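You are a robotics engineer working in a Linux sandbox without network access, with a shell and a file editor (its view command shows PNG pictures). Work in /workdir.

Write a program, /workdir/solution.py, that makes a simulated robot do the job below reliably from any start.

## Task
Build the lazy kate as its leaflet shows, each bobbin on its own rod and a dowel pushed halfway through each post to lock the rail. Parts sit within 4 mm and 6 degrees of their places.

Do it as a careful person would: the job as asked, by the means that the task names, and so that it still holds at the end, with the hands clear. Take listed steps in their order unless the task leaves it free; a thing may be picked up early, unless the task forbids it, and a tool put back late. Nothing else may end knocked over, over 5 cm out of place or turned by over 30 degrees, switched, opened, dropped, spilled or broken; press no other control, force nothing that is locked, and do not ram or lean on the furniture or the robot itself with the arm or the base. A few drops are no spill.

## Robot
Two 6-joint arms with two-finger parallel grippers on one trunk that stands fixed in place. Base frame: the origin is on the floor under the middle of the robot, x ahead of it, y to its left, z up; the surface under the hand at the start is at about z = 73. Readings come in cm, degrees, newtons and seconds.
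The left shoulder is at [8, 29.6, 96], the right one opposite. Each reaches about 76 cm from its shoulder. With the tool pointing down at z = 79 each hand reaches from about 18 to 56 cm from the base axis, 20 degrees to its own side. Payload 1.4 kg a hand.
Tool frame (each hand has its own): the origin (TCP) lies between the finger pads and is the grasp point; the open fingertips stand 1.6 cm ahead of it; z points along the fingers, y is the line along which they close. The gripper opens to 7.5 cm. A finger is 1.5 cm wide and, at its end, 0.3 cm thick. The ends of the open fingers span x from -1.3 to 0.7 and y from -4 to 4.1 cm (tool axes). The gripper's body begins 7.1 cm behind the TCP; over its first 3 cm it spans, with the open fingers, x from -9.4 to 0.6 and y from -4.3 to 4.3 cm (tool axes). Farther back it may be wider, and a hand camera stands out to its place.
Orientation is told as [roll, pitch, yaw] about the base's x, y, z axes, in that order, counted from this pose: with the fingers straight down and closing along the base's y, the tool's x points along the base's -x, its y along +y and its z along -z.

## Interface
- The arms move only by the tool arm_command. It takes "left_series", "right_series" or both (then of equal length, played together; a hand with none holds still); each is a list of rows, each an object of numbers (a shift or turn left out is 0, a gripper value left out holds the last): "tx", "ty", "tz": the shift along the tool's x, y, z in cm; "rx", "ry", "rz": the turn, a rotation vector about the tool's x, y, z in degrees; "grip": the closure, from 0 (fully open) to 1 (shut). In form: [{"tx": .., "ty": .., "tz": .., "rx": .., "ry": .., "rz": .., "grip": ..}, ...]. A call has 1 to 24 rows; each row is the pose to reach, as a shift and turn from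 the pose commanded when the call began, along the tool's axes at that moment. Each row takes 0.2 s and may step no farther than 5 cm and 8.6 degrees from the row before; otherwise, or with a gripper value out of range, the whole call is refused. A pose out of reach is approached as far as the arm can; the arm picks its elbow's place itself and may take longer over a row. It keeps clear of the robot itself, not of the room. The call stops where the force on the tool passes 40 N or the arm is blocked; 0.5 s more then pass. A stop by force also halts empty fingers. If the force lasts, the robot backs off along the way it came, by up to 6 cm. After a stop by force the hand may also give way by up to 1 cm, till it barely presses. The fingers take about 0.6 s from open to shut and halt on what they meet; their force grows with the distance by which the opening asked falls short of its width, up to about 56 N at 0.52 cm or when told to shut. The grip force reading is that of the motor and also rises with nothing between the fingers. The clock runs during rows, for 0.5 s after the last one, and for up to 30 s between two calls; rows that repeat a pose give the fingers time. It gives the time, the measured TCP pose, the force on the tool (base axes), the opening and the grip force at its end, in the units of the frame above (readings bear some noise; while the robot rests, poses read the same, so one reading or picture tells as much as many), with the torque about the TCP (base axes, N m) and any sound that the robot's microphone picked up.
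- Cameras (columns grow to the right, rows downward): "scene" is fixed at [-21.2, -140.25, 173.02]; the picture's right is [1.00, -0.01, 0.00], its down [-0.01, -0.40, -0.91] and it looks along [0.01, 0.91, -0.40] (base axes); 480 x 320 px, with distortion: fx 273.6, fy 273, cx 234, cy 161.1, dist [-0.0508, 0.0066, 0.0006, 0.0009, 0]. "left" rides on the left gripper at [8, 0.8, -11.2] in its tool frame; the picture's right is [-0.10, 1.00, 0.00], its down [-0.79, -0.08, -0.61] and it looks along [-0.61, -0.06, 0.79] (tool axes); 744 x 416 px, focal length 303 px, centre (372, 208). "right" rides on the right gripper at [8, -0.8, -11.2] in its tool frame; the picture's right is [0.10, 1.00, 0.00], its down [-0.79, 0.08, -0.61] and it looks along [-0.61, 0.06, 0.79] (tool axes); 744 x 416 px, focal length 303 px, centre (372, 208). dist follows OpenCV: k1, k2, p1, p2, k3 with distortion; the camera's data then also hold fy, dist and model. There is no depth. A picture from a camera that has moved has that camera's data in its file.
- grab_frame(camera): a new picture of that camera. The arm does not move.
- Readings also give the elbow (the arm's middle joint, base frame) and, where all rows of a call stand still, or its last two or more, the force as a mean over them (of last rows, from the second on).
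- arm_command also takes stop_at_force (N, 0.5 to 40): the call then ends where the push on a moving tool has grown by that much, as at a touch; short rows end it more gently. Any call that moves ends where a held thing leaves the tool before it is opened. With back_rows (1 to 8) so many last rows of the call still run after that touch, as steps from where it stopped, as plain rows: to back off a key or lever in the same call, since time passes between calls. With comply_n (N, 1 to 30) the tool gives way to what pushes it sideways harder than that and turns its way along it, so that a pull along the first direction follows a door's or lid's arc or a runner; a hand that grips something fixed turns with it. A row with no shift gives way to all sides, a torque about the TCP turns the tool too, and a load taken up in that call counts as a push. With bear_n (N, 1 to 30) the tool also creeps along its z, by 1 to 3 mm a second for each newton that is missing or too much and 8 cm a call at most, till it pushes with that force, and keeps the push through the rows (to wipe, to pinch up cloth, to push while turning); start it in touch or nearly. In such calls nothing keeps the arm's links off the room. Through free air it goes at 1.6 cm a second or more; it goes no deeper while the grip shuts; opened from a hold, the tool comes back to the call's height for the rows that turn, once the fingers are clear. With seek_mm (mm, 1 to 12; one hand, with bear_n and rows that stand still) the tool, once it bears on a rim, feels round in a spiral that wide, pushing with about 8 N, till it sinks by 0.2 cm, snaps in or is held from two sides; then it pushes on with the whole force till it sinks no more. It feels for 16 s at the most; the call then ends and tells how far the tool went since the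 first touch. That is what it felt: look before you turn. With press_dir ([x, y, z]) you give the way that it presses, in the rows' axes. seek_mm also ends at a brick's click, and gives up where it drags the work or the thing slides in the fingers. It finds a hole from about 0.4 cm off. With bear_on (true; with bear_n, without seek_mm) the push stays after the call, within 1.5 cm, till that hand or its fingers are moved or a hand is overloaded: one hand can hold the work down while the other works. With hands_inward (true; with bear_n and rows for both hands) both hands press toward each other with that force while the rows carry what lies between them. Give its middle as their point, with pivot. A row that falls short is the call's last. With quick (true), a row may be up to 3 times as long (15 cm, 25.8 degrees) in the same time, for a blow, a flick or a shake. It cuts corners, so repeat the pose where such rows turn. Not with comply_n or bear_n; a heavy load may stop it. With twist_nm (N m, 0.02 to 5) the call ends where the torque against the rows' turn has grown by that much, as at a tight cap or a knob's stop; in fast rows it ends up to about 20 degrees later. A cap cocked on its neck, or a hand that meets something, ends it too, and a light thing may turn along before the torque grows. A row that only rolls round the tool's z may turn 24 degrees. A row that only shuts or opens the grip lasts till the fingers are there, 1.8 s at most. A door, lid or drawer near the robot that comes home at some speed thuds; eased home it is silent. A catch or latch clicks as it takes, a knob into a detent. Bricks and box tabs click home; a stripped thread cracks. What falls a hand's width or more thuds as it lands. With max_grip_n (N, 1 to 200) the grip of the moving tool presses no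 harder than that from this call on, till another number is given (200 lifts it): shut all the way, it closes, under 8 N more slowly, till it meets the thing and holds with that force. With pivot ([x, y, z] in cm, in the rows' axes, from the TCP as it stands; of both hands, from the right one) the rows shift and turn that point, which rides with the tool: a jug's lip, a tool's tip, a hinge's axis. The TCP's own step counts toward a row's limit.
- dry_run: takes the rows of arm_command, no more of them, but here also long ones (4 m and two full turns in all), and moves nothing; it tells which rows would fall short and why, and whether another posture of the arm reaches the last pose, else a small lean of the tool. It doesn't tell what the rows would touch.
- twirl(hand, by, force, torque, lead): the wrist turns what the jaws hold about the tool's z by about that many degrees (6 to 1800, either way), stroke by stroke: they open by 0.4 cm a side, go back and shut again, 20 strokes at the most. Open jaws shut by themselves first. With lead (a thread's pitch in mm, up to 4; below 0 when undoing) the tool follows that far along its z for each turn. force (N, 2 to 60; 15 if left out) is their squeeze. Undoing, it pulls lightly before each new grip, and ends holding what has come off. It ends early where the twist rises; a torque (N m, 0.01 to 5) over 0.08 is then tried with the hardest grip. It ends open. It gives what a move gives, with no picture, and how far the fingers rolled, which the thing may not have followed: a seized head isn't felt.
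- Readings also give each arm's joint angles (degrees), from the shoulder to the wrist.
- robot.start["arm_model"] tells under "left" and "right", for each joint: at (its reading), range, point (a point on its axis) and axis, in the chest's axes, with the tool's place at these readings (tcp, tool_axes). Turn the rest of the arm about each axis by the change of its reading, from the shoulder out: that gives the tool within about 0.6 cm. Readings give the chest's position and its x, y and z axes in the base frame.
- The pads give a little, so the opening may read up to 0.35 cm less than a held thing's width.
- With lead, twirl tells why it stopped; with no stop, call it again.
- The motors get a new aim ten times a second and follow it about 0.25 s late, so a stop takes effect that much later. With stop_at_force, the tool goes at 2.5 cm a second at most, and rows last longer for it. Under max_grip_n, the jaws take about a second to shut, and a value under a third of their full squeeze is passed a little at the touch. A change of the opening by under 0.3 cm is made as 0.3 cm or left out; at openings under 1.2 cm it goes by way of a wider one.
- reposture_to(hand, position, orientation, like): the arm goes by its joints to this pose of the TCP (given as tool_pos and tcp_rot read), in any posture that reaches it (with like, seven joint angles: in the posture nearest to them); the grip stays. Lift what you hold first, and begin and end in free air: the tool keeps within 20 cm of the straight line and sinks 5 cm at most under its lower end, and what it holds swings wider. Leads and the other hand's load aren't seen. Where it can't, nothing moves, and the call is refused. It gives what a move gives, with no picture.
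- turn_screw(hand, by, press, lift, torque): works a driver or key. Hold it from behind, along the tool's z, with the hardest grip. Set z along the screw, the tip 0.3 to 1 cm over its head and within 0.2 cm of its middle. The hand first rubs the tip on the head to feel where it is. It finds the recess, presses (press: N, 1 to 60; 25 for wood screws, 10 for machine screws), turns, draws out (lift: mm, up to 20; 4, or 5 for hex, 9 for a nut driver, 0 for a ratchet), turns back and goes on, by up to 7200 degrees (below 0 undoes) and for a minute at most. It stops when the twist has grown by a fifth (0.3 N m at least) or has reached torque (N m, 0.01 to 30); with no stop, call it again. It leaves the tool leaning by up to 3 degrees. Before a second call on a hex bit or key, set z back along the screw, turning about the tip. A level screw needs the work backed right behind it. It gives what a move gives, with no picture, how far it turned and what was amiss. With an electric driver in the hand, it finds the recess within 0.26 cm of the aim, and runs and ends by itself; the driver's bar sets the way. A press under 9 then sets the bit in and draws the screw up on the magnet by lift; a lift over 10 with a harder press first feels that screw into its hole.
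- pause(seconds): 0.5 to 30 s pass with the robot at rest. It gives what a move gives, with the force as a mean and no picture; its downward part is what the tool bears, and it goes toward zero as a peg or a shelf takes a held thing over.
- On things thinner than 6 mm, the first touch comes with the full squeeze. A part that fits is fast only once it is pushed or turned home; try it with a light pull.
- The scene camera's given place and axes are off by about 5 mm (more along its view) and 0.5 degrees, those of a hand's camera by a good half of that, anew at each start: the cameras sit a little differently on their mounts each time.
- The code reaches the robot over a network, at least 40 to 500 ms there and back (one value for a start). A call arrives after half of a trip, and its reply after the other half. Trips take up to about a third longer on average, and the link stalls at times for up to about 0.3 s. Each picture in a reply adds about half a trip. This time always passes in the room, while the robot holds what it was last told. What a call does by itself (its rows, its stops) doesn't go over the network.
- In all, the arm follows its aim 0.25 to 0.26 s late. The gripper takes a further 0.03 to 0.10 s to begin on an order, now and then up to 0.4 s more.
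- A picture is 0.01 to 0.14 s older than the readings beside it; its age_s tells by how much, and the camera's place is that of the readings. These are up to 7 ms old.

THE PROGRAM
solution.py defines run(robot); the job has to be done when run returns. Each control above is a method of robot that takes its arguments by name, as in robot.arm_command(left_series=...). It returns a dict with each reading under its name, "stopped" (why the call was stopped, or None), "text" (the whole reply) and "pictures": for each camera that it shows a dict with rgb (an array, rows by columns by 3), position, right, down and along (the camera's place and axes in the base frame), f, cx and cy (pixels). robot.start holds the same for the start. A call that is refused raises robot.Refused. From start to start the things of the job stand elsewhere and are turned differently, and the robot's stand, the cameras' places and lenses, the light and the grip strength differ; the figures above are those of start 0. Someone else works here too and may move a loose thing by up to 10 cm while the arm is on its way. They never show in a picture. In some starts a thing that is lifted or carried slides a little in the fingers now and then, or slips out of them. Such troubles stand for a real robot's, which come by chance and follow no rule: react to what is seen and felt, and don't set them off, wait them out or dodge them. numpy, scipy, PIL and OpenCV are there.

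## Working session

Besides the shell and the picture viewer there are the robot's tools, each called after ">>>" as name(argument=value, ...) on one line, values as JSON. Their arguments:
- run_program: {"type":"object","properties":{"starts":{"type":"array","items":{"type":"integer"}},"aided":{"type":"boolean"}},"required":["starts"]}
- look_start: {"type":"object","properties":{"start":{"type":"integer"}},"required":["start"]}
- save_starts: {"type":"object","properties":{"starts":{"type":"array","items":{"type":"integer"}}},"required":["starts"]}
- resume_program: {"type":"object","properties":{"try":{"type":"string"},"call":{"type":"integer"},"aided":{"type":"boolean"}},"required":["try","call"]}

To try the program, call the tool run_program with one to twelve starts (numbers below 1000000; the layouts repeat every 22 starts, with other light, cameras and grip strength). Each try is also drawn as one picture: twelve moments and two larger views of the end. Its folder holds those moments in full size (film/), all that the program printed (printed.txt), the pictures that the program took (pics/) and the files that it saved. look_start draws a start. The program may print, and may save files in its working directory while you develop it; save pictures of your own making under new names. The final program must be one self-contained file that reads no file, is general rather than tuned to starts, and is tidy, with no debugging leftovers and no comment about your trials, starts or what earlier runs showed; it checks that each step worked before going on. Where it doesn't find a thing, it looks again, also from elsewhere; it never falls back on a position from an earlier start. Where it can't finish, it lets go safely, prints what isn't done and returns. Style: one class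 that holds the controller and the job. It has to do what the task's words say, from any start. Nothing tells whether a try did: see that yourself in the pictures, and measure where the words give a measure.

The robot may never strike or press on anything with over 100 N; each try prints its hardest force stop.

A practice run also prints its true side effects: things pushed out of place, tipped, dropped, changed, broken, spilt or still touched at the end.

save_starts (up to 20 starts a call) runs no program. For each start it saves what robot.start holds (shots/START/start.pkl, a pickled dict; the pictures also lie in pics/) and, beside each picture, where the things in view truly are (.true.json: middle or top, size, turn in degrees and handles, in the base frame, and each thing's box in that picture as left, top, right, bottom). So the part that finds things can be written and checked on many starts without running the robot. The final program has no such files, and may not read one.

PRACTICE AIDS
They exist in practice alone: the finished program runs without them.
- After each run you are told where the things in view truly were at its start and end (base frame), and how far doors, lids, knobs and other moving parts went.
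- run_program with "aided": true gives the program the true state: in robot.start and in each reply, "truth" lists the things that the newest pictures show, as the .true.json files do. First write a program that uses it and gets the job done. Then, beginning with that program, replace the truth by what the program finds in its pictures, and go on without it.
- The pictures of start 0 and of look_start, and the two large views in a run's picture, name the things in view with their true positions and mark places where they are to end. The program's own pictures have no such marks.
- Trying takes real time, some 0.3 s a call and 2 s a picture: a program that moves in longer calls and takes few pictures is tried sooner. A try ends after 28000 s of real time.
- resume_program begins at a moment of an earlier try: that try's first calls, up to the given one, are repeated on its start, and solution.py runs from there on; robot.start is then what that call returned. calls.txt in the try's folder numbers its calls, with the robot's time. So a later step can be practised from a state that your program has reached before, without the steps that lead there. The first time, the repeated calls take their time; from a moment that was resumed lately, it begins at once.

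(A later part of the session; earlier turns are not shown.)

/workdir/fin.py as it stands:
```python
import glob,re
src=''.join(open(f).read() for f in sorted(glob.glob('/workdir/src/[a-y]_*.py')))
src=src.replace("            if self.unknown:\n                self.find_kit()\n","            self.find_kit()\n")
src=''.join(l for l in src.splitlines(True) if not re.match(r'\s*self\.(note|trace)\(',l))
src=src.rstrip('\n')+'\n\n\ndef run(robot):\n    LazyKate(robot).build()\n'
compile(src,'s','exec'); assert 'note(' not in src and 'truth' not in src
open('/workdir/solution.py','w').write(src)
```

>>> run_program(starts=[81,82,83,84,85,86,87,88,89,90,91,92], aided=false)

```text
start 81: the program ran to its end; ended at 1037 s after 679 calls; force stops 0; side effects: none; picture: runs/031_start81/film.png
truly, at the start (base frame, cm): leather brake washer middle [36.5, 36.0, 74.9], turned -90.0 degrees; red plying bobbin middle [58.4, -29.8, 78.9], turned 9.0 degrees; steel bobbin rod middle [56.5, 28.5, 81.4], turned -90.0 degrees; leather brake washer middle [36.5, 28.5, 74.9], turned -90.0 degrees; yellow plying bobbin middle [59.8, -17.1, 78.9], turned 80.0 degrees; steel bobbin rod middle [56.5, 22.0, 81.4], turned -90.0 degrees; leather brake washer middle [36.5, 21.0, 74.9], turned -90.0 degrees; blue plying bobbin middle [50.5, -28.8, 78.9], turned -2.0 degrees; end post middle [46.5, 33.0, 82.3], turned -90.0 degrees; locking dowel middle [34.0, -26.0, 75.4], turned -90.0 degrees; end post middle [46.5, 24.0, 82.3], turned -90.0 degrees; locking dowel middle [34.0, -32.0, 75.4], turned -90.0 degrees; top rail middle [29.3, -6.2, 74.9], turned -91.0 degrees; wooden yarn guide middle [56.5, -39.0, 78.3], turned -90.0 degrees; black tension peg middle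 [32.5, -36.7, 76.2], turned 16.0 degrees; lazy kate base middle [46.5, -2.0, 75.1], turned -90.0 degrees
truly, at the end (base frame, cm): steel bobbin rod middle [47.8, 5.0, 81.9], turned -79.0 degrees; red plying bobbin middle [47.8, 5.1, 81.8], turned 62.0 degrees; steel bobbin rod middle [47.8, -2.0, 81.9], turned -122.0 degrees; yellow plying bobbin middle [47.8, -1.9, 81.8], turned 115.0 degrees; steel bobbin rod middle [47.8, -9.0, 81.9], turned -121.0 degrees; blue plying bobbin middle [47.8, -8.9, 81.8], turned 70.0 degrees; end post middle [47.8, 10.8, 82.7], turned -90.0 degrees; locking dowel middle [47.7, -14.8, 89.1], turned -90.0 degrees; end post middle [47.8, -14.8, 82.7], turned -90.0 degrees; locking dowel middle [47.8, 10.9, 89.1], turned -90.0 degrees; top rail middle [47.8, -2.0, 88.1], turned -90.0 degrees; wooden yarn guide middle [42.9, -5.5, 78.9], turned -90.0 degrees; black tension peg middle [43.1, 8.0, 77.0], turned 108.0 degrees
The lazy kate is built.
calls 679 real 1711 cpu 172

start 82: the program ran to its end; ended at 988 s after 649 calls; force stops 0; side effects: none; picture: runs/031_start82/film.png
truly, at the start (base frame, cm): leather brake washer middle [36.5, 36.0, 74.9], turned -90.0 degrees; red plying bobbin middle [29.4, -39.4, 78.9], turned -36.0 degrees; steel bobbin rod middle [56.5, 28.5, 81.4], turned -90.0 degrees; leather brake washer middle [36.5, 28.5, 74.9], turned -90.0 degrees; yellow plying bobbin middle [44.2, -30.0, 78.9], turned 166.0 degrees; steel bobbin rod middle [56.5, 22.0, 81.4], turned -90.0 degrees; leather brake washer middle [36.5, 21.0, 74.9], turned -90.0 degrees; blue plying bobbin middle [46.8, -54.0, 75.7], turned 0.0 degrees; end post middle [46.5, 33.0, 82.3], turned -90.0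 degrees; locking dowel middle [34.0, -26.0, 75.4], turned -90.0 degrees; end post middle [46.5, 24.0, 82.3], turned -90.0 degrees; locking dowel middle [34.0, -32.0, 75.4], turned -90.0 degrees; top rail middle [32.5, -2.0, 75.3], turned -90.0 degrees; wooden yarn guide middle [56.5, -39.0, 78.3], turned -90.0 degrees; black tension peg middle [58.7, -43.8, 76.2], turned -86.0 degrees; lazy kate base middle [46.5, -2.0, 75.1], turned -90.0 degrees
truly, at the end (base frame, cm): steel bobbin rod middle [47.7, 5.0, 81.9], turned -77.0 degrees; red plying bobbin middle [47.8, 5.0, 81.8], turned 92.0 degrees; steel bobbin rod middle [47.8, -2.0, 81.9], turned -121.0 degrees; yellow plying bobbin middle [47.8, -2.0, 81.8], turned -138.0 degrees; steel bobbin rod middle [47.8, -9.0, 81.9], turned -123.0 degrees; leather brake washer middle [47.7, -9.0, 76.5], turned -148.0 degrees; blue plying bobbin middle [47.8, -8.9, 81.8], turned -126.0 degrees; end post middle [47.7, 10.8, 82.7], turned -90.0 degrees; locking dowel middle [47.7, -14.8, 89.1], turned -90.0 degrees; end post middle [47.7, -14.8, 82.7], turned -90.0 degrees; locking dowel middle [47.8, 10.7, 89.1], turned -91.0 degrees; top rail middle [47.7, -2.0, 88.1], turned -90.0 degrees; wooden yarn guide middle [42.9, -5.5, 78.9], turned -90.0 degrees; black tension peg middle [43.1, 8.1, 77.0], turned -101.0 degrees
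The lazy kate is built.
calls 649 real 1638 cpu 165

start 83: the program ran to its end; ended at 986 s after 609 calls; force stops 0; side effects: none; picture: runs/031_start83/film.png
truly, at the start (base frame, cm): leather brake washer middle [31.5, 46.0, 74.9], turned -90.0 degrees; red plying bobbin middle [44.7, -26.0, 78.9], turned 45.0 degrees; steel bobbin rod middle [51.5, 38.5, 81.4], turned -90.0 degrees; leather brake washer middle [31.5, 38.5, 74.9], turned -90.0 degrees; yellow plying bobbin middle [52.9, -14.8, 78.9], turned 176.0 degrees; steel bobbin rod middle [51.5, 32.0, 81.4], turned -90.0 degrees; leather brake washer middle [31.5, 31.0, 74.9], turned -90.0 degrees; blue plying bobbin middle [61.3, -24.1, 78.9], turned -36.0 degrees; end post middle [41.5, 43.0, 82.3], turned -90.0 degrees; locking dowel middle [29.0, -16.0, 75.4], turned -90.0 degrees; end post middle [41.5, 34.0, 82.3], turned -90.0 degrees; locking dowel middle [29.0, -22.0, 75.4], turned -90.0 degrees; top rail middle [27.6, 4.2, 75.1], turned -111.0 degrees; wooden yarn guide middle [51.5, -29.0, 78.3], turned -90.0 degrees; black tension peg middle [33.0, -50.5, 74.1], turned -12.0 degrees; lazy kate base middle [41.5, 8.0, 75.1], turned -90.0 degrees
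truly, at the end (base frame, cm): steel bobbin rod middle [42.7, 15.0, 81.9], turned -101.0 degrees; red plying bobbin middle [42.7, 15.0, 81.8], turned 103.0 degrees; steel bobbin rod middle [42.7, 8.0, 81.9], turned -135.0 degrees; yellow plying bobbin middle [42.7, 7.9, 81.8], turned -136.0 degrees; steel bobbin rod middle [42.7, 1.0, 81.9], turned -126.0 degrees; blue plying bobbin middle [42.7, 0.9, 81.8], turned 20.0 degrees; end post middle [42.8, 20.8, 82.7], turned -90.0 degrees; locking dowel middle [42.9, -4.8, 89.1], turned -91.0 degrees; end post middle [42.7, -4.8, 82.7], turned -92.0 degrees; locking dowel middle [42.7, 20.8, 89.1], turned -90.0 degrees; top rail middle [42.7, 8.0, 88.1], turned -90.0 degrees; wooden yarn guide middle [37.8, 4.5, 78.9], turned -90.0 degrees; black tension peg middle [38.1, 18.0, 77.0], turned 7.0 degrees; lazy kate base middle [41.5, 8.0, 75.1], turned -90.0 degrees; blue work board middle [50.5, 8.0, 74.9], turned -90.0 degrees
The lazy kate is built.
calls 609 real 1514 cpu 155

start 84: the program ran to its end; ended at 930 s after 624 calls; force stops 0; side effects: none; picture: runs/031_start84/film.png
truly, at the start (base frame, cm): steel bobbin rod middle [56.5, 40.0, 81.4], turned -90.0 degrees; leather brake washer middle [36.5, 41.0, 74.9], turned -90.0 degrees; red plying bobbin middle [64.5, -36.2, 78.9], turned -105.0 degrees; steel bobbin rod middle [56.5, 33.5, 81.4], turned -90.0 degrees; leather brake washer middle [36.5, 33.5, 74.9], turned -90.0 degrees; yellow plying bobbin middle [50.8, -23.3, 78.9], turned -7.0 degrees; steel bobbin rod middle [56.5, 27.0, 81.4], turned -90.0 degrees; leather brake washer middle [36.5, 26.0, 74.9], turned -90.0 degrees; blue plying bobbin middle [52.8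, -48.7, 75.7], turned 165.0 degrees; end post middle [46.5, 38.0, 82.3], turned -90.0 degrees; locking dowel middle [34.0, -21.0, 75.4], turned -90.0 degrees; end post middle [46.5, 29.0, 82.3], turned -90.0 degrees; locking dowel middle [34.0, -27.0, 75.4], turned -90.0 degrees; top rail middle [32.5, 3.0, 75.3], turned -90.0 degrees; wooden yarn guide middle [56.5, -34.0, 78.3], turned -90.0 degrees; black tension peg middle [35.9, -38.7, 76.2], turned -13.0 degrees
truly, at the end (base frame, cm): steel bobbin rod middle [47.8, 10.0, 81.9], turned -89.0 degrees; red plying bobbin middle [47.7, 9.9, 81.8], turned -49.0 degrees; steel bobbin rod middle [47.8, 3.0, 81.9], turned -121.0 degrees; yellow plying bobbin middle [47.8, 3.0, 81.8], turned -12.0 degrees; steel bobbin rod middle [47.8, -4.0, 81.9], turned -134.0 degrees; blue plying bobbin middle [47.8, -4.0, 81.8], turned -143.0 degrees; end post middle [47.8, 15.8, 82.7], turned -90.0 degrees; locking dowel middle [47.8, -9.8, 89.1], turned -89.0 degrees; end post middle [47.8, -9.8, 82.7], turned -90.0 degrees; locking dowel middle [47.7, 15.9, 89.1], turned -90.0 degrees; top rail middle [47.8, 3.0, 88.1], turned -90.0 degrees; wooden yarn guide middle [42.9, -0.5, 78.9], turned -89.0 degrees; black tension peg middle [43.0, 12.9, 77.0], turned -16.0 degrees; lazy kate base middle [46.6, 3.0, 75.1], turned -90.0 degrees
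The lazy kate is built.
calls 624 real 1520 cpu 163

start 85: the program ran to its end; ended at 953 s after 632 calls; force stops 0; side effects: none; picture: runs/031_start85/film.png
truly, at the start (base frame, cm): leather brake washer middle [36.5, 36.0, 74.9], turned -90.0 degrees; red plying bobbin middle [47.0, -27.9, 78.9], turned -3.0 degrees; steel bobbin rod middle [56.5, 28.5, 81.4], turned -90.0 degrees; leather brake washer middle [36.5, 28.5, 74.9], turned -90.0 degrees; yellow plying bobbin middle [58.8, -6.5, 78.9], turned -45.0 degrees; steel bobbin rod middle [56.5, 22.0, 81.4], turned -90.0 degrees; leather brake washer middle [36.5, 21.0, 74.9], turned -90.0 degrees; blue plying bobbin middle [65.4, -36.6, 78.9], turned -36.0 degrees; end post middle [46.5, 33.0, 82.3], turned -90.0 degrees; locking dowel middle [34.0, -26.0, 75.4], turned -90.0 degrees; end post middle [46.5, 24.0, 82.3], turned -90.0 degrees; locking dowel middle [34.0, -32.0, 75.4], turned -90.0 degrees; top rail middle [32.5, -2.0, 75.3], turned -90.0 degrees; wooden yarn guide middle [56.5, -39.0, 78.3], turned -90.0 degrees; black tension peg middle [44.8, -38.4, 76.2], turned 88.0 degrees; lazy kate base middle [46.5, -2.0, 75.1], turned -90.0 degrees
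truly, at the end (base frame, cm): steel bobbin rod middle [47.8, 5.0, 81.9], turned -77.0 degrees; red plying bobbin middle [47.8, 5.0, 81.8], turned 57.0 degrees; steel bobbin rod middle [47.7, -2.0, 81.9], turned -123.0 degrees; yellow plying bobbin middle [47.7, -2.1, 81.8], turned -112.0 degrees; steel bobbin rod middle [47.8, -9.0, 81.9], turned -121.0 degrees; blue plying bobbin middle [47.7, -9.1, 81.8], turned 46.0 degrees; end post middle [47.8, 10.8, 82.7], turned -90.0 degrees; locking dowel middle [47.8, -14.8, 89.1], turned -90.0 degrees; end post middle [47.8, -14.8, 82.7], turned -90.0 degrees; locking dowel middle [47.9, 10.7, 89.1], turned -89.0 degrees; top rail middle [47.7, -2.0, 88.1], turned -90.0 degrees; wooden yarn guide middle [42.8, -5.5, 78.9], turned -89.0 degrees; black tension peg middle [43.1, 8.0, 77.0], turned 123.0 degrees
The lazy kate is built.
calls 632 real 1609 cpu 161

start 86: the program ran to its end; ended at 1035 s after 629 calls; force stops 0; side effects: none; picture: runs/031_start86/film.png
truly, at the start (base frame, cm): leather brake washer middle [36.5, 46.0, 74.9], turned -90.0 degrees; red plying bobbin middle [35.3, -11.2, 78.9], turned -93.0 degrees; steel bobbin rod middle [56.5, 38.5, 81.4], turned -90.0 degrees; leather brake washer middle [36.5, 38.5, 74.9], turned -90.0 degrees; yellow plying bobbin middle [64.1, -25.8, 78.9], turned 23.0 degrees; steel bobbin rod middle [56.5, 32.0, 81.4], turned -90.0 degrees; leather brake washer middle [36.5, 31.0, 74.9], turned -90.0 degrees; blue plying bobbin middle [46.8, -14.6, 78.9], turned -68.0 degrees; end post middle [46.5, 43.0, 82.3], turned -90.0 degrees; locking dowel middle [34.0, -16.0, 75.4], turned -90.0 degrees; end post middle [46.5, 34.0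, 82.3], turned -90.0 degrees; locking dowel middle [34.0, -22.0, 75.4], turned -90.0 degrees; top rail middle [36.9, 8.5, 74.5], turned 93.0 degrees; wooden yarn guide middle [56.5, -29.0, 78.3], turned -90.0 degrees; black tension peg middle [53.3, -21.2, 76.2], turned -97.0 degrees; lazy kate base middle [46.5, 8.0, 75.1], turned -90.0 degrees
truly, at the end (base frame, cm): steel bobbin rod middle [47.8, 15.0, 81.9], turned -101.0 degrees; red plying bobbin middle [47.8, 15.0, 81.8], turned -94.0 degrees; steel bobbin rod middle [47.8, 7.9, 81.9], turned -135.0 degrees; yellow plying bobbin middle [47.8, 8.0, 81.8], turned 21.0 degrees; steel bobbin rod middle [47.8, 0.9, 81.9], turned -123.0 degrees; blue plying bobbin middle [47.8, 0.9, 81.8], turned -4.0 degrees; end post middle [47.8, 20.8, 82.7], turned -90.0 degrees; locking dowel middle [47.8, -4.9, 89.1], turned -90.0 degrees; end post middle [47.8, -4.9, 82.7], turned -90.0 degrees; locking dowel middle [47.9, 20.8, 89.1], turned -90.0 degrees; top rail middle [47.8, 8.0, 88.1], turned 90.0 degrees; wooden yarn guide middle [42.9, 4.5, 78.9], turned -89.0 degrees; black tension peg middle [43.0, 17.9, 77.0], turned -95.0 degrees; lazy kate base middle [46.6, 7.9, 75.1], turned -90.0 degrees
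The lazy kate is built.
calls 629 real 1599 cpu 160

start 87: the program ran to its end; ended at 1013 s after 639 calls; force stops 0; side effects: none; picture: runs/031_start87/film.png
truly, at the start (base frame, cm): steel bobbin rod middle [56.5, 40.0, 81.4], turned -90.0 degrees; leather brake washer middle [36.5, 41.0, 74.9], turned -90.0 degrees; red plying bobbin middle [42.0, -35.7, 78.9], turned 115.0 degrees; steel bobbin rod middle [56.5, 33.5, 81.4], turned -90.0 degrees; leather brake washer middle [36.5, 33.5, 74.9], turned -90.0 degrees; yellow plying bobbin middle [63.0, -30.3, 78.9], turned -27.0 degrees; steel bobbin rod middle [56.5, 27.0, 81.4], turned -90.0 degrees; leather brake washer middle [36.5, 26.0, 74.9], turned -90.0 degrees; blue plying bobbin middle [48.4, -19.2, 78.9], turned -46.0 degrees; end post middle [46.5, 38.0, 82.3], turned -90.0 degrees; locking dowel middle [34.0, -21.0, 75.4], turned -90.0 degrees; end post middle [46.5, 29.0, 82.3], turned -90.0 degrees; locking dowel middle [34.0, -27.0, 75.4], turned -90.0 degrees; top rail middle [32.5, -1.7, 75.1], turned -76.0 degrees; wooden yarn guide middle [56.5, -34.0, 78.3], turned -90.0 degrees; black tension peg middle [28.1, -28.0, 76.2], turned -71.0 degrees
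truly, at the end (base frame, cm): steel bobbin rod middle [47.8, 9.9, 81.9], turned -104.0 degrees; red plying bobbin middle [47.8, 10.0, 81.8], turned -169.0 degrees; steel bobbin rod middle [47.7, 3.0, 81.9], turned -119.0 degrees; yellow plying bobbin middle [47.7, 3.0, 81.8], turned 10.0 degrees; steel bobbin rod middle [47.8, -4.1, 81.9], turned -132.0 degrees; blue plying bobbin middle [47.8, -4.1, 81.8], turned 14.0 degrees; end post middle [47.8, 15.8, 82.7], turned -90.0 degrees; locking dowel middle [47.7, -9.8, 89.1], turned -91.0 degrees; end post middle [47.8, -9.8, 82.7], turned -90.0 degrees; locking dowel middle [47.9, 15.7, 89.1], turned -90.0 degrees; top rail middle [47.8, 3.0, 88.1], turned -90.0 degrees; wooden yarn guide middle [42.9, -0.5, 78.9], turned -89.0 degrees; black tension peg middle [43.1, 12.9, 77.0], turned 26.0 degrees
The lazy kate is built.
calls 639 real 1601 cpu 164

start 88: the program ran to its end; ended at 1420 s after 689 calls; force stops 0; side effects: none; picture: runs/031_start88/film.png
truly, at the start (base frame, cm): steel bobbin rod middle [56.5, 45.0, 81.4], turned -90.0 degrees; leather brake washer middle [36.5, 46.0, 74.9], turned -90.0 degrees; red plying bobbin middle [66.3, -20.8, 78.9], turned -77.0 degrees; steel bobbin rod middle [56.5, 38.5, 81.4], turned -90.0 degrees; leather brake washer middle [36.5, 38.5, 74.9], turned -90.0 degrees; yellow plying bobbin middle [59.4, -11.7, 78.9], turned 57.0 degrees; steel bobbin rod middle [56.5, 32.0, 81.4], turned -90.0 degrees; leather brake washer middle [36.5, 31.0, 74.9], turned -90.0 degrees; blue plying bobbin middle [50.0, -17.8, 78.9], turned 162.0 degrees; end post middle [46.5, 43.0, 82.3], turned -90.0 degrees; locking dowel middle [34.0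, -16.0, 75.4], turned -90.0 degrees; end post middle [46.5, 34.0, 82.3], turned -90.0 degrees; locking dowel middle [34.0, -22.0, 75.4], turned -90.0 degrees; top rail middle [32.5, 8.0, 75.3], turned -90.0 degrees; wooden yarn guide middle [56.5, -29.0, 78.3], turned -90.0 degrees; black tension peg middle [44.3, -31.5, 76.2], turned 7.0 degrees
truly, at the end (base frame, cm): steel bobbin rod middle [47.8, 14.9, 81.9], turned -101.0 degrees; red plying bobbin middle [47.7, 14.9, 81.8], turned -29.0 degrees; steel bobbin rod middle [47.8, 8.0, 81.9], turned -131.0 degrees; yellow plying bobbin middle [47.9, 7.9, 81.8], turned 61.0 degrees; steel bobbin rod middle [47.8, 1.0, 81.9], turned -123.0 degrees; blue plying bobbin middle [47.9, 1.0, 81.8], turned -160.0 degrees; end post middle [47.8, 20.7, 82.7], turned -90.0 degrees; locking dowel middle [47.9, -4.9, 89.1], turned -90.0 degrees; end post middle [47.8, -4.9, 82.7], turned -90.0 degrees; locking dowel middle [48.0, 20.7, 89.1], turned -90.0 degrees; top rail middle [47.8, 8.0, 88.1], turned -90.0 degrees; wooden yarn guide middle [42.9, 4.4, 78.9], turned -89.0 degrees; black tension peg middle [43.0, 17.9, 77.0], turned 56.0 degrees; lazy kate base middle [46.6, 8.0, 75.1], turned -90.0 degrees
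The lazy kate is built.
calls 689 real 1880 cpu 175

start 89: the program ran to its end; ended at 1050 s after 688 calls; force stops 0; side effects: none; picture: runs/031_start89/film.png
truly, at the start (base frame, cm): steel bobbin rod middle [56.5, 40.0, 81.4], turned -90.0 degrees; leather brake washer middle [36.5, 41.0, 74.9], turned -90.0 degrees; red plying bobbin middle [29.1, -38.8, 78.9], turned 120.0 degrees; steel bobbin rod middle [56.5, 33.5, 81.4], turned -90.0 degrees; leather brake washer middle [36.5, 33.5, 74.9], turned -90.0 degrees; yellow plying bobbin middle [64.8, -25.1, 78.9], turned 23.0 degrees; steel bobbin rod middle [56.5, 27.0, 81.4], turned -90.0 degrees; leather brake washer middle [36.5, 26.0, 74.9], turned -90.0 degrees; blue plying bobbin middle [58.6, -8.7, 78.9], turned -38.0 degrees; end post middle [46.5, 38.0, 82.3], turned -90.0 degrees; locking dowel middle [34.0, -21.0, 75.4], turned -90.0 degrees; end post middle [46.5, 29.0, 82.3], turned -90.0 degrees; locking dowel middle [34.0, -27.0, 75.4], turned -90.0 degrees; top rail middle [35.2, 6.0, 74.9], turned -101.0 degrees; wooden yarn guide middle [56.5, -34.0, 78.3], turned -90.0 degrees; black tension peg middle [60.1, -37.8, 76.2], turned -129.0 degrees
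truly, at the end (base frame, cm): steel bobbin rod middle [47.7, 9.9, 81.9], turned -101.0 degrees; red plying bobbin middle [47.8, 9.9, 81.8], turned -121.0 degrees; steel bobbin rod middle [47.8, 3.0, 81.9], turned -124.0 degrees; yellow plying bobbin middle [47.8, 3.0, 81.8], turned 35.0 degrees; steel bobbin rod middle [47.8, -4.1, 81.9], turned -133.0 degrees; blue plying bobbin middle [47.8, -4.1, 81.8], turned 20.0 degrees; end post middle [47.8, 15.8, 82.7], turned -90.0 degrees; locking dowel middle [47.7, -9.9, 89.1], turned -91.0 degrees; end post middle [47.8, -9.8, 82.7], turned -91.0 degrees; locking dowel middle [47.8, 15.8, 89.1], turned -90.0 degrees; top rail middle [47.8, 3.0, 88.1], turned -90.0 degrees; wooden yarn guide middle [42.9, -0.5, 78.9], turned -89.0 degrees; black tension peg middle [43.1, 13.0, 77.0], turned -158.0 degrees; lazy kate base middle [46.6, 3.0, 75.1], turned -90.0 degrees
The lazy kate is built.
calls 688 real 1731 cpu 177

start 90: the program ran to its end; ended at 1126 s after 669 calls; force stops 0; side effects: none; picture: runs/031_start90/film.png
truly, at the start (base frame, cm): steel bobbin rod middle [51.5, 35.0, 81.4], turned -90.0 degrees; leather brake washer middle [31.5, 36.0, 74.9], turned -90.0 degrees; red plying bobbin middle [44.7, -40.2, 78.9], turned -109.0 degrees; leather brake washer middle [31.5, 28.5, 74.9], turned -90.0 degrees; yellow plying bobbin middle [34.4, -53.9, 75.7], turned 171.0 degrees; steel bobbin rod middle [51.5, 22.0, 81.4], turned -90.0 degrees; leather brake washer middle [31.5, 21.0, 74.9], turned -90.0 degrees; blue plying bobbin middle [53.3, -11.5, 78.9], turned -48.0 degrees; end post middle [41.5, 33.0, 82.3], turned -90.0 degrees; locking dowel middle [29.0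, -26.0, 75.4], turned -90.0 degrees; end post middle [41.5, 24.0, 82.3], turned -90.0 degrees; locking dowel middle [29.0, -32.0, 75.4], turned -90.0 degrees; top rail middle [27.3, 2.7, 75.1], turned 105.0 degrees; wooden yarn guide middle [51.5, -39.0, 78.3], turned -90.0 degrees; lazy kate base middle [41.5, -2.0, 75.1], turned -90.0 degrees; blue work board middle [50.5, -2.0, 74.9], turned -90.0 degrees
truly, at the end (base frame, cm): steel bobbin rod middle [42.8, 4.9, 81.9], turned -76.0 degrees; red plying bobbin middle [42.8, 4.9, 81.8], turned -35.0 degrees; steel bobbin rod middle [42.8, -2.0, 81.9], turned -135.0 degrees; yellow plying bobbin middle [42.8, -2.0, 81.8], turned -162.0 degrees; steel bobbin rod middle [42.8, -9.0, 81.9], turned -124.0 degrees; blue plying bobbin middle [42.8, -9.0, 81.8], turned -19.0 degrees; end post middle [42.8, 10.7, 82.7], turned -90.0 degrees; locking dowel middle [42.8, -14.8, 89.1], turned -90.0 degrees; end post middle [42.8, -14.9, 82.7], turned -90.0 degrees; locking dowel middle [42.9, 10.7, 89.1], turned -90.0 degrees; top rail middle [42.8, -2.0, 88.1], turned 90.0 degrees; wooden yarn guide middle [37.9, -5.5, 78.9], turned -89.0 degrees; black tension peg middle [38.1, 8.0, 77.0], turned 161.0 degrees; lazy kate base middle [41.6, -2.0, 75.1], turned -90.0 degrees
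The lazy kate is built.
calls 669 real 1676 cpu 170

start 91: the program ran to its end; ended at 1009 s after 659 calls; force stops 1, the hardest at 48 N; side effects: none; picture: runs/031_start91/film.png
truly, at the start (base frame, cm): steel bobbin rod middle [56.5, 45.0, 81.4], turned -90.0 degrees; leather brake washer middle [36.5, 46.0, 74.9], turned -90.0 degrees; red plying bobbin middle [46.7, -21.0, 78.9], turned 179.0 degrees; steel bobbin rod middle [56.5, 38.5, 81.4], turned -90.0 degrees; leather brake washer middle [36.5, 38.5, 74.9], turned -90.0 degrees; yellow plying bobbin middle [65.3, -22.0, 78.9], turned 66.0 degrees; steel bobbin rod middle [56.5, 32.0, 81.4], turned -90.0 degrees; leather brake washer middle [36.5, 31.0, 74.9], turned -90.0 degrees; blue plying bobbin middle [55.5, -19.1, 78.9], turned 27.0 degrees; end post middle [46.5, 43.0, 82.3], turned -90.0 degrees; locking dowel middle [34.0, -16.0, 75.4], turned -90.0 degrees; end post middle [46.5, 34.0, 82.3], turned -90.0 degrees; locking dowel middle [34.0, -22.0, 75.4], turned -90.0 degrees; top rail middle [32.5, 8.0, 75.3], turned -90.0 degrees; wooden yarn guide middle [56.5, -29.0, 78.3], turned -90.0 degrees; black tension peg middle [28.5, -30.0, 76.2], turned 24.0 degrees
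truly, at the end (base frame, cm): steel bobbin rod middle [47.7, 14.9, 81.9], turned -101.0 degrees; red plying bobbin middle [47.8, 14.9, 81.8], turned -133.0 degrees; steel bobbin rod middle [47.7, 7.9, 81.9], turned -135.0 degrees; yellow plying bobbin middle [47.8, 7.9, 81.8], turned 60.0 degrees; steel bobbin rod middle [47.7, 0.9, 81.9], turned -122.0 degrees; blue plying bobbin middle [47.7, 0.9, 81.8], turned 115.0 degrees; end post middle [47.7, 20.7, 82.7], turned -90.0 degrees; locking dowel middle [47.9, -4.8, 89.1], turned -90.0 degrees; end post middle [47.7, -4.8, 82.7], turned -90.0 degrees; locking dowel middle [47.6, 20.7, 89.1], turned -90.0 degrees; top rail middle [47.7, 8.0, 88.1], turned -90.0 degrees; wooden yarn guide middle [42.8, 4.4, 78.9], turned -90.0 degrees; black tension peg middle [43.0, 18.0, 77.0], turned 84.0 degrees; lazy kate base middle [46.5, 8.0, 75.1], turned -90.0 degrees
The lazy kate is built.
calls 659 real 1686 cpu 169

start 92: the program ran to its end; ended at 974 s after 629 calls; force stops 0; side effects: none; picture: runs/031_start92/film.png
truly, at the start (base frame, cm): leather brake washer middle [31.5, 46.0, 74.9], turned -90.0 degrees; red plying bobbin middle [60.0, -24.0, 78.9], turned 136.0 degrees; steel bobbin rod middle [51.5, 38.5, 81.4], turned -90.0 degrees; leather brake washer middle [31.5, 38.5, 74.9], turned -90.0 degrees; yellow plying bobbin middle [41.1, -32.2, 78.9], turned 87.0 degrees; steel bobbin rod middle [51.5, 32.0, 81.4], turned -90.0 degrees; leather brake washer middle [31.5, 31.0, 74.9], turned -90.0 degrees; blue plying bobbin middle [49.3, -16.2, 78.9], turned 136.0 degrees; end post middle [41.5, 43.0, 82.3], turned -90.0 degrees; locking dowel middle [29.0, -16.0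, 75.4], turned -90.0 degrees; end post middle [41.5, 34.0, 82.3], turned -90.0 degrees; locking dowel middle [29.0, -22.0, 75.4], turned -90.0 degrees; top rail middle [23.2, 8.7, 74.5], turned 93.0 degrees; wooden yarn guide middle [51.5, -29.0, 78.3], turned -90.0 degrees; black tension peg middle [59.1, -33.8, 76.2], turned -47.0 degrees; lazy kate base middle [41.5, 8.0, 75.1], turned -90.0 degrees
truly, at the end (base frame, cm): steel bobbin rod middle [42.8, 15.0, 81.9], turned -104.0 degrees; red plying bobbin middle [42.8, 15.0, 81.8], turned -163.0 degrees; steel bobbin rod middle [42.7, 8.0, 81.9], turned -135.0 degrees; yellow plying bobbin middle [42.8, 8.0, 81.8], turned 147.0 degrees; steel bobbin rod middle [42.7, 1.0, 81.9], turned -135.0 degrees; blue plying bobbin middle [42.7, 1.0, 81.8], turned -162.0 degrees; end post middle [42.8, 20.7, 82.7], turned -90.0 degrees; locking dowel middle [42.8, -4.9, 89.1], turned -90.0 degrees; end post middle [42.7, -4.8, 82.7], turned -90.0 degrees; locking dowel middle [42.8, 20.7, 89.1], turned -90.0 degrees; top rail middle [42.8, 7.9, 88.1], turned 90.0 degrees; wooden yarn guide middle [37.8, 4.5, 78.9], turned -89.0 degrees; black tension peg middle [38.1, 18.0, 77.0], turned -46.0 degrees; lazy kate base middle [41.5, 8.0, 75.1], turned -90.0 degrees; blue work board middle [50.5, 8.0, 74.9], turned -90.0 degrees
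The lazy kate is built.
calls 629 real 1567 cpu 159
```

```bash
cd /workdir && ls && ./lg 031_start91 STOP | head -20; for s in 81 82 83 84 85 86 87 88 89 90 91 92; do echo == $s; ./lg 031_start$s 'TROUBLE|slip|Slip' | head -8; done
```

```text
ba.py
base0.py
cams.pkl
cases.pkl
crop.py
dbg.py
dev.py
ed.py
fin.py
final_029.py
inj.py
kin0.py
lg
lib0.py
mk.py
mkcases.py
mont.py
off.py
offlib.py
p1.py
pics
res.py
rough.py
runs
shots
show.py
show2.py
solution.py
src
src_022
src_023
src_024
src_025
src_026
src_027
src_028
src_029
src_029pre
src_030
start0
t1.py
t10.py
t11.py
t12.py
t13.py
t14.py
t15.py
t16.py
t17.py
t18.py
t19.py
t2.py
t20.py
t21.py
t22.py
t23.py
t24.py
t25.py
t26.py
t27.py
t28.py
t29.py
t3.py
t30.py
t31.py
t32.py
t33.py
t34.py
t35.py
t36.py
t37.py
t38.py
t39.py
t4.py
t40.py
t41.py
t42.py
t43.py
t44.py
t45.py
t46.py
t47.py
t48.py
t49.py
t5.py
t50.py
t51.py
t6.py
t7.py
t8.py
t9.py
tab.py
v
x1.py
x2.py
x3.py
x4.py
x5.py
x6.py
x7.py
xlib.py
xlib2.py
[6] STEP post ck_6.pkl t=7.6 cpu=1
[22] PLAN post left 9.7 grip [ 0.   0.  10.5] toolz [ 0.64  0.   -0.77] drop 0.0 stop None
[28] miss [-0.08  0.02  0.11]
[31] PLAN post left 4.6 grip [-0.03  0.   10.59] toolz [ 0.64 -0.   -0.77] drop 0.0 stop None
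[35] OFF height=6.76 aside=0.49 angle=1.49 rise=0.00  | host  doubt [0.   0.03 0.  ]
[38] OFF height=3.60 aside=0.07 angle=0.33 rise=0.00  | host  doubt [-0.01  0.    0.  ]
[41] OFF height=2.37 aside=0.07 angle=0.39 rise=0.00  | host  doubt [-0.01  0.    0.  ]
[41] ERR [ 0.07  0.   -0.  ]
[44] OFF height=0.79 aside=0.04 angle=0.24 rise=0.00  | host  doubt [-0.01 -0.    0.  ]
[47] OFF height=-0.00 aside=0.03 angle=0.32 rise=0.00  | host  doubt [-0.01 -0.    0.  ]
[51] CONFIRM post True height=-0.01 aside=0.02 angle=0.32 rise=0.00  axial 0.01
[51] STEP post ck_51.pkl t=87.0 cpu=23
[51] PLAN post left 9.9 grip [ 0.   0.  10.5] toolz [ 0.5   0.   -0.87] drop 0.0 stop None
[58] miss [-0.   -0.13 -0.02]
[61] PLAN post left 5.0 grip [ 0.02  0.02 10.42] toolz [ 0.5   0.01 -0.86] drop 0.0 stop None
[65] OFF height=6.32 aside=0.28 angle=0.95 rise=0.00  | host  doubt [-0.01 -0.01  0.  ]
[68] OFF height=3.60 aside=0.11 angle=0.71 rise=0.00  | host  doubt [-0.01 -0.    0.  ]
[71] OFF height=2.33 aside=0.21 angle=0.43 rise=0.00  | host  doubt [-0.01 -0.    0.  ]
[71] ERR [ 0.16 -0.13  0.  ]
[74] OFF height=2.36 aside=0.10 angle=0.51 rise=0.00  | host  doubt [-0.01 -0.    0.  ]
== 81
[6] STEP post ck_6.pkl t=8.0 cpu=2
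[24] PLAN post left 8.5 grip [0. 0. 9.] toolz [ 0.77  0.   -0.64] drop 0.0 stop None
[30] miss [0.03 0.03 0.13]
[33] PLAN post left 3.4 grip [ 0.01 -0.02  9.13] toolz [ 0.76  0.01 -0.65] drop 0.0 stop None
[38] OFF height=5.84 aside=0.28 angle=0.81 rise=0.00  | host  doubt [0.02 0.08 0.  ]
[41] OFF height=3.43 aside=0.32 angle=1.24 rise=0.00  | host  doubt [-0.02  0.    0.  ]
[44] OFF height=2.57 aside=0.13 angle=0.52 rise=0.00  | host  doubt [-0.02  0.    0.  ]
[44] ERR [-0.12 -0.03  0.  ]
== 82
[6] STEP post ck_6.pkl t=7.5 cpu=1
[18] PLAN post left 8.5 grip [ 0.   0.  10.5] toolz [ 0.87  0.   -0.5 ] drop 0.0 stop None
[24] miss [ 0.09 -0.05 -0.07]
[27] PLAN post left 4.3 grip [ 0.18 -0.02 10.4 ] toolz [ 0.86  0.   -0.52] drop 0.0 stop None
[31] OFF height=5.86 aside=0.28 angle=1.45 rise=0.00  | host  doubt [0.02 0.06 0.  ]
[34] OFF height=3.76 aside=0.29 angle=0.87 rise=0.00  | host  doubt [0.02 0.06 0.  ]
[37] SLID [ 0.15  0.04  0.16 -0.83  0.35 -0.41] 64 72
[37] OFF height=2.18 aside=0.11 angle=1.06 rise=0.00  | host  doubt [0.02 0.06 0.  ]
== 83
[6] STEP post ck_6.pkl t=7.6 cpu=2
[24] PLAN post left 9.8 grip [ 0.   0.  10.5] toolz [ 0.5   0.   -0.87] drop 0.0 stop None
[30] miss [-0.14 -0.04 -0.15]
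[33] PLAN post left 4.7 grip [ 0.05 -0.01 10.39] toolz [ 0.49 -0.01 -0.87] drop 0.0 stop None
[38] OFF height=6.38 aside=0.17 angle=1.23 rise=0.00  | host  doubt [0.   0.01 0.  ]
[41] OFF height=3.64 aside=0.01 angle=0.99 rise=0.00  | host  doubt [-0.01 -0.    0.  ]
[44] OFF height=2.30 aside=0.13 angle=0.46 rise=0.00  | host  doubt [-0.01 -0.    0.  ]
[44] ERR [-0.08 -0.08  0.  ]
== 84
[6] STEP post ck_6.pkl t=7.3 cpu=1
[22] PLAN post left 9.5 grip [ 0.   0.  10.5] toolz [ 0.77  0.   -0.64] drop 0.0 stop None
[28] miss [0.06 0.06 0.05]
[31] PLAN post left 4.4 grip [-0.14  0.03 10.54] toolz [ 0.76 -0.01 -0.65] drop 0.0 stop None
[35] OFF height=6.57 aside=0.22 angle=1.49 rise=0.00  | host  doubt [-0.01  0.05  0.  ]
[38] OFF height=3.70 aside=0.16 angle=1.11 rise=0.00  | host  doubt [-0.    0.02  0.  ]
[41] OFF height=2.29 aside=0.12 angle=0.33 rise=0.00  | host  doubt [-0.02  0.01  0.  ]
[41] ERR [ 0.09 -0.06  0.  ]
== 85
[6] STEP post ck_6.pkl t=7.5 cpu=1
[22] PLAN post left 8.6 grip [ 0.   0.  10.5] toolz [ 0.87  0.   -0.5 ] drop 0.0 stop None
[28] miss [ 0.22 -0.15 -0.13]
[32] PLAN post left 4.3 grip [ 0.14 -0.   10.32] toolz [ 0.85 -0.01 -0.53] drop 0.0 stop None
[37] OFF height=5.91 aside=0.25 angle=2.28 rise=0.00  | host  doubt [0.01 0.09 0.  ]
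[40] OFF height=3.71 aside=0.31 angle=0.55 rise=0.00  | host  doubt [0.01 0.09 0.  ]
[43] OFF height=2.34 aside=0.05 angle=0.46 rise=0.00  | host  doubt [0.01 0.09 0.  ]
[43] ERR [-0.01 -0.04  0.  ]
== 86
[6] STEP post ck_6.pkl t=7.6 cpu=1
[22] PLAN post left 9.6 grip [ 0.   0.  10.5] toolz [ 0.64  0.   -0.77] drop 0.0 stop None
[28] miss [-0.11 -0.13 -0.06]
[31] PLAN post left 4.6 grip [ 0.08  0.02 10.63] toolz [ 0.63 -0.   -0.78] drop 0.0 stop None
[36] SLID [-0.15 -0.04 -0.18 -0.29 -0.11 -0.14] 68 81
[36] OFF height=6.21 aside=0.23 angle=0.61 rise=0.00  | host  doubt [0.02 0.06 0.  ]
[39] OFF height=3.64 aside=0.32 angle=0.89 rise=0.00  | host  doubt [-0.02  0.    0.  ]
[42] OFF height=2.38 aside=0.07 angle=0.15 rise=0.00  | host  doubt [-0.02  0.    0.  ]
== 87
[6] STEP post ck_6.pkl t=7.2 cpu=1
[21] PLAN post left 9.5 grip [ 0.   0.  10.5] toolz [ 0.77  0.   -0.64] drop 0.0 stop None
[27] miss [ 0.13 -0.11  0.05]
[30] PLAN post left 4.5 grip [ 0.08 -0.   10.6 ] toolz [ 0.76  0.01 -0.64] drop 0.0 stop None
[34] OFF height=5.62 aside=0.10 angle=1.21 rise=0.00  | host  doubt [0.01 0.06 0.  ]
[37] OFF height=3.89 aside=0.28 angle=0.66 rise=0.00  | host  doubt [0.01 0.05 0.  ]
[40] OFF height=2.19 aside=0.10 angle=0.54 rise=0.00  | host  doubt [-0.01  0.01  0.  ]
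[40] ERR [-0.03  0.11  0.  ]
== 88
[6] STEP post ck_6.pkl t=9.6 cpu=2
[22] PLAN post left 9.6 grip [ 0.   0.  10.5] toolz [ 0.64  0.   -0.77] drop 0.0 stop None
[28] miss [-0.07  0.    0.07]
[31] PLAN post left 4.6 grip [ 0.06  0.01 10.57] toolz [ 0.63 -0.02 -0.78] drop 0.0 stop None
[36] OFF height=6.16 aside=0.35 angle=0.96 rise=0.00  | host  doubt [0.   0.02 0.  ]
[39] OFF height=3.66 aside=0.20 angle=0.57 rise=0.00  | host  doubt [-0.02  0.    0.  ]
[42] OFF height=2.40 aside=0.03 angle=0.37 rise=0.00  | host  doubt [-0.02  0.    0.  ]
[42] ERR [-0.01 -0.03  0.  ]
== 89
[6] STEP post ck_6.pkl t=6.7 cpu=1
[24] PLAN post left 9.5 grip [0. 0. 9.] toolz [ 0.77  0.   -0.64] drop 0.0 stop None
[30] miss [0.12 0.01 0.01]
[33] PLAN post left 4.5 grip [ 0.1  -0.02  9.13] toolz [ 0.74  0.01 -0.67] drop 0.0 stop None
[38] OFF height=6.12 aside=0.17 angle=0.83 rise=0.00  | host  doubt [0.01 0.06 0.  ]
[41] OFF height=3.65 aside=0.06 angle=0.46 rise=0.00  | host  doubt [-0.02  0.    0.  ]
[44] OFF height=2.25 aside=0.06 angle=0.30 rise=0.00  | host  doubt [-0.02  0.    0.  ]
[44] ERR [ 0.05  0.03 -0.  ]
== 90
[6] STEP post ck_6.pkl t=8.4 cpu=2
[29] PLAN post left 9.0 grip [ 0.   0.  10.5] toolz [ 0.77  0.   -0.64] drop 0.0 stop None
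[35] miss [-0.11  0.01  0.08]
[38] PLAN post left 4.4 grip [-0.1  -0.01 10.45] toolz [ 0.77 -0.01 -0.64] drop 0.0 stop None
[43] OFF height=6.42 aside=0.17 angle=1.07 rise=0.00  | host  doubt [0.01 0.06 0.  ]
[46] OFF height=3.62 aside=0.44 angle=0.46 rise=0.00  | host  doubt [0.01 0.06 0.  ]
[49] OFF height=2.30 aside=0.04 angle=0.30 rise=0.00  | host  doubt [-0.01  0.01  0.  ]
[49] ERR [ 0.02 -0.02  0.  ]
== 91
[6] STEP post ck_6.pkl t=7.6 cpu=1
[22] PLAN post left 9.7 grip [ 0.   0.  10.5] toolz [ 0.64  0.   -0.77] drop 0.0 stop None
[28] miss [-0.08  0.02  0.11]
[31] PLAN post left 4.6 grip [-0.03  0.   10.59] toolz [ 0.64 -0.   -0.77] drop 0.0 stop None
[35] OFF height=6.76 aside=0.49 angle=1.49 rise=0.00  | host  doubt [0.   0.03 0.  ]
[38] OFF height=3.60 aside=0.07 angle=0.33 rise=0.00  | host  doubt [-0.01  0.    0.  ]
[41] OFF height=2.37 aside=0.07 angle=0.39 rise=0.00  | host  doubt [-0.01  0.    0.  ]
[41] ERR [ 0.07  0.   -0.  ]
== 92
[6] STEP post ck_6.pkl t=7.4 cpu=1
[22] PLAN post left 9.7 grip [ 0.   0.  10.5] toolz [ 0.5   0.   -0.87] drop 0.0 stop None
[28] miss [-0.18 -0.1   0.09]
[31] PLAN post left 4.7 grip [-0.09  0.   10.57] toolz [ 0.48 -0.   -0.88] drop 0.0 stop None
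[35] OFF height=6.12 aside=0.16 angle=1.68 rise=0.00  | host  doubt [0.01 0.01 0.  ]
[38] OFF height=3.66 aside=0.34 angle=0.71 rise=0.00  | host  doubt [-0.01 -0.    0.  ]
[41] OFF height=2.20 aside=0.14 angle=0.48 rise=0.00  | host  doubt [-0.01 -0.    0.  ]
[41] ERR [ 0.09 -0.11  0.  ]
```

```bash
cd /workdir && cat lg; ls runs/031_start91; grep -n -i -E "force|stopped" runs/031_start91/calls.txt | grep -i -E "stopp" | head; for s in 81 82 83 84 85 86 87 88 89 90 91 92; do echo == $s $(grep -c pause runs/031_start$s/calls.txt); grep -E "TROUBLE" runs/031_start$s/notes.txt | cut -c1-150 | head -12; done
```

```text
#!/bin/bash
grep -E "STEP|SURVEY|PLAN|CONFIRM|TROUBLE|SLID|GRIP F|ERR|OFF|miss|Traceback|Error|STOP${2:+|$2}" $(ls -d /workdir/runs/$1* | head -1)/notes.txt | cut -c1-${W:-210}
calls.txt
ck_117.pkl
ck_146.pkl
ck_178.pkl
ck_210.pkl
ck_252.pkl
ck_285.pkl
ck_318.pkl
ck_349.pkl
ck_382.pkl
ck_414.pkl
ck_488.pkl
ck_51.pkl
ck_573.pkl
ck_6.pkl
ck_607.pkl
ck_641.pkl
ck_84.pkl
film
film.png
notes.txt
pics
printed.txt
solution.py
states.pkl
== 81 0
[512] TROUBLE the dowel does not sit right
[578] TROUBLE the dowel does not sit right
== 82 0
[447] TROUBLE the dowel does not sit right
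[515] TROUBLE the dowel does not sit right
== 83 0
[444] TROUBLE the dowel does not sit right
[503] TROUBLE the dowel does not sit right
== 84 0
[456] TROUBLE the dowel does not sit right
[521] TROUBLE the dowel does not sit right
== 85 0
[460] TROUBLE the dowel does not sit right
[531] TROUBLE the dowel does not sit right
== 86 0
[463] TROUBLE the dowel does not sit right
[531] TROUBLE the dowel does not sit right
== 87 0
[473] TROUBLE the dowel does not sit right
[535] TROUBLE the dowel does not sit right
== 88 0
[314] TROUBLE the yellow bobbin does not go in
[482] TROUBLE the dowel does not sit right
[521] TROUBLE the dowel does not sit right
[586] TROUBLE the dowel does not sit right
== 89 0
[482] TROUBLE the dowel does not sit right
[566] TROUBLE the dowel does not sit right
== 90 0
[470] TROUBLE the dowel does not sit right
[490] TROUBLE the dowel does not sit right
[552] TROUBLE the dowel does not sit right
== 91 0
[448] TROUBLE the dowel does not sit right
[529] TROUBLE the dowel does not sit right
[551] TROUBLE the dowel does not sit right
== 92 0
[465] TROUBLE the dowel does not sit right
[531] TROUBLE the dowel does not sit right
```

```bash
cd /workdir && grep -n -E "stop [^N]|STOP|stopped" runs/031_start91/notes.txt | grep -v PLAN | cut -c1-200 | head -20; tail -5 runs/031_start91/printed.txt
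```

```text
337:[105] t=174.4 left n=14 {'stop_at_force': 12} tool=[ 1.41 -7.21  9.5 ] F=[-2.4, 0.5, 2.6] gap=0.66 STOP stopped in row 13 (left hand): the force on the tool changed by as much as was asked; the co
344:[108] t=183.1 left n=6 {'bear_n': 9, 'seek_mm': 4} tool=[ 1.36 -7.31  7.69] F=[-1.5, 1.0, 4.2] gap=0.66 STOP stopped in row 6 (left hand): it sank and bears again, or is held from two sides; the c
471:[166] t=262.6 left n=14 {'stop_at_force': 12} tool=[1.36 6.96 9.34] F=[-2.0, 0.3, -0.3] gap=0.66 STOP stopped in row 13 (left hand): the force on the tool changed by as much as was asked; the comm
478:[169] t=267.6 left n=6 {'bear_n': 9, 'seek_mm': 4} tool=[1.52 7.05 7.56] F=[-0.6, 0.0, 2.2] gap=0.66 STOP stopped in row 6 (left hand): it sank and bears again, or is held from two sides; the comm
1419:[595] t=917.4 left n=14 {'stop_at_force': 12} tool=[-3.58 10.03  6.26] F=[-1.0, -0.6, -0.5] gap=2.07 STOP stopped in row 12 (left hand): the force on the tool changed by as much as was asked; the
1426:[598] t=924.4 left n=6 {'bear_n': 9, 'seek_mm': 4} tool=[-3.68 10.16  4.7 ] F=[-3.0, 0.8, 2.8] gap=2.07 STOP stopped in row 6 (left hand): the force on the tool passed its limit at 48 N (the read
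1494:[629] t=970.3 right n=14 {'stop_at_force': 12} tool=[-3.42 -3.55  6.74] F=[-2.2, 1.8, 1.3] gap=1.68 STOP stopped in row 13 (right hand): the force on the tool changed by as much as was asked; the
1501:[632] t=974.2 right n=6 {'bear_n': 9, 'seek_mm': 4} tool=[-3.45 -3.59  5.25] F=[-2.5, -0.9, 3.2] gap=1.68 STOP stopped in row 6 (right hand): it sank and bears again, or is held from two sides; t
The lazy kate is built.
calls 659 real 1686 cpu 169
```

```bash
cd /workdir && python fin.py && wc -l solution.py && python -m pyflakes solution.py 2>/dev/null; grep -n -E "open\(|pickle|note\(|DEBUG|imwrite|truth" solution.py | head; cp solution.py final_030.py; head -60 solution.py
```

```text
2313 solution.py
"""Builds the lazy kate with two soft arms, guided by their hand cameras.

Lengths are in cm and angles in degrees. Poses are 4 x 4 matrices. The kit's frame has its origin on the mat
under the middle of the base, with x towards the leaflet, y to the left and z up.
"""
from itertools import product
from types import SimpleNamespace

import cv2
import numpy as np
from scipy.sparse.csgraph import dijkstra
from scipy.spatial.transform import Rotation

X, Y, Z = np.eye(3)


# ---------------------------------------------------------------- poses

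def turn(vector):
    """Rotation matrix of a rotation vector in degrees."""
    return cv2.Rodrigues(np.radians(np.asarray(vector, float)))[0]


def turn_of(matrix):
    """Rotation vector, in degrees, of a rotation matrix or of a pose."""
    return Rotation.from_matrix(matrix[:3, :3]).as_rotvec(degrees=True)


def pose(place=(0, 0, 0), axes=None):
    result = np.eye(4)
    result[:3, 3] = place
    if axes is not None:
        result[:3, :3] = axes
    return result


def inverse(frame):
    return pose(-frame[:3, :3].T @ frame[:3, 3], frame[:3, :3].T)


def carry(frame, points):
    return np.asarray(points, float) @ frame[:3, :3].T + frame[:3, 3]


def shifted(frame, shift):
    return pose(frame[:3, 3] + shift, frame[:3, :3])


def twisted(frame, twist, centre):
    """The frame after a shift (twist[:3]) and a turn (twist[3:]) about a point."""
    axes = turn(twist[3:])
    return pose(centre + twist[:3] - axes @ centre, axes) @ frame


def twist_between(start, end, centre):
    """The twist about a point that brings one frame to another."""
    motion = end @ inverse(start)
    return np.r_[carry(motion, centre) - centre, turn_of(motion)]
```

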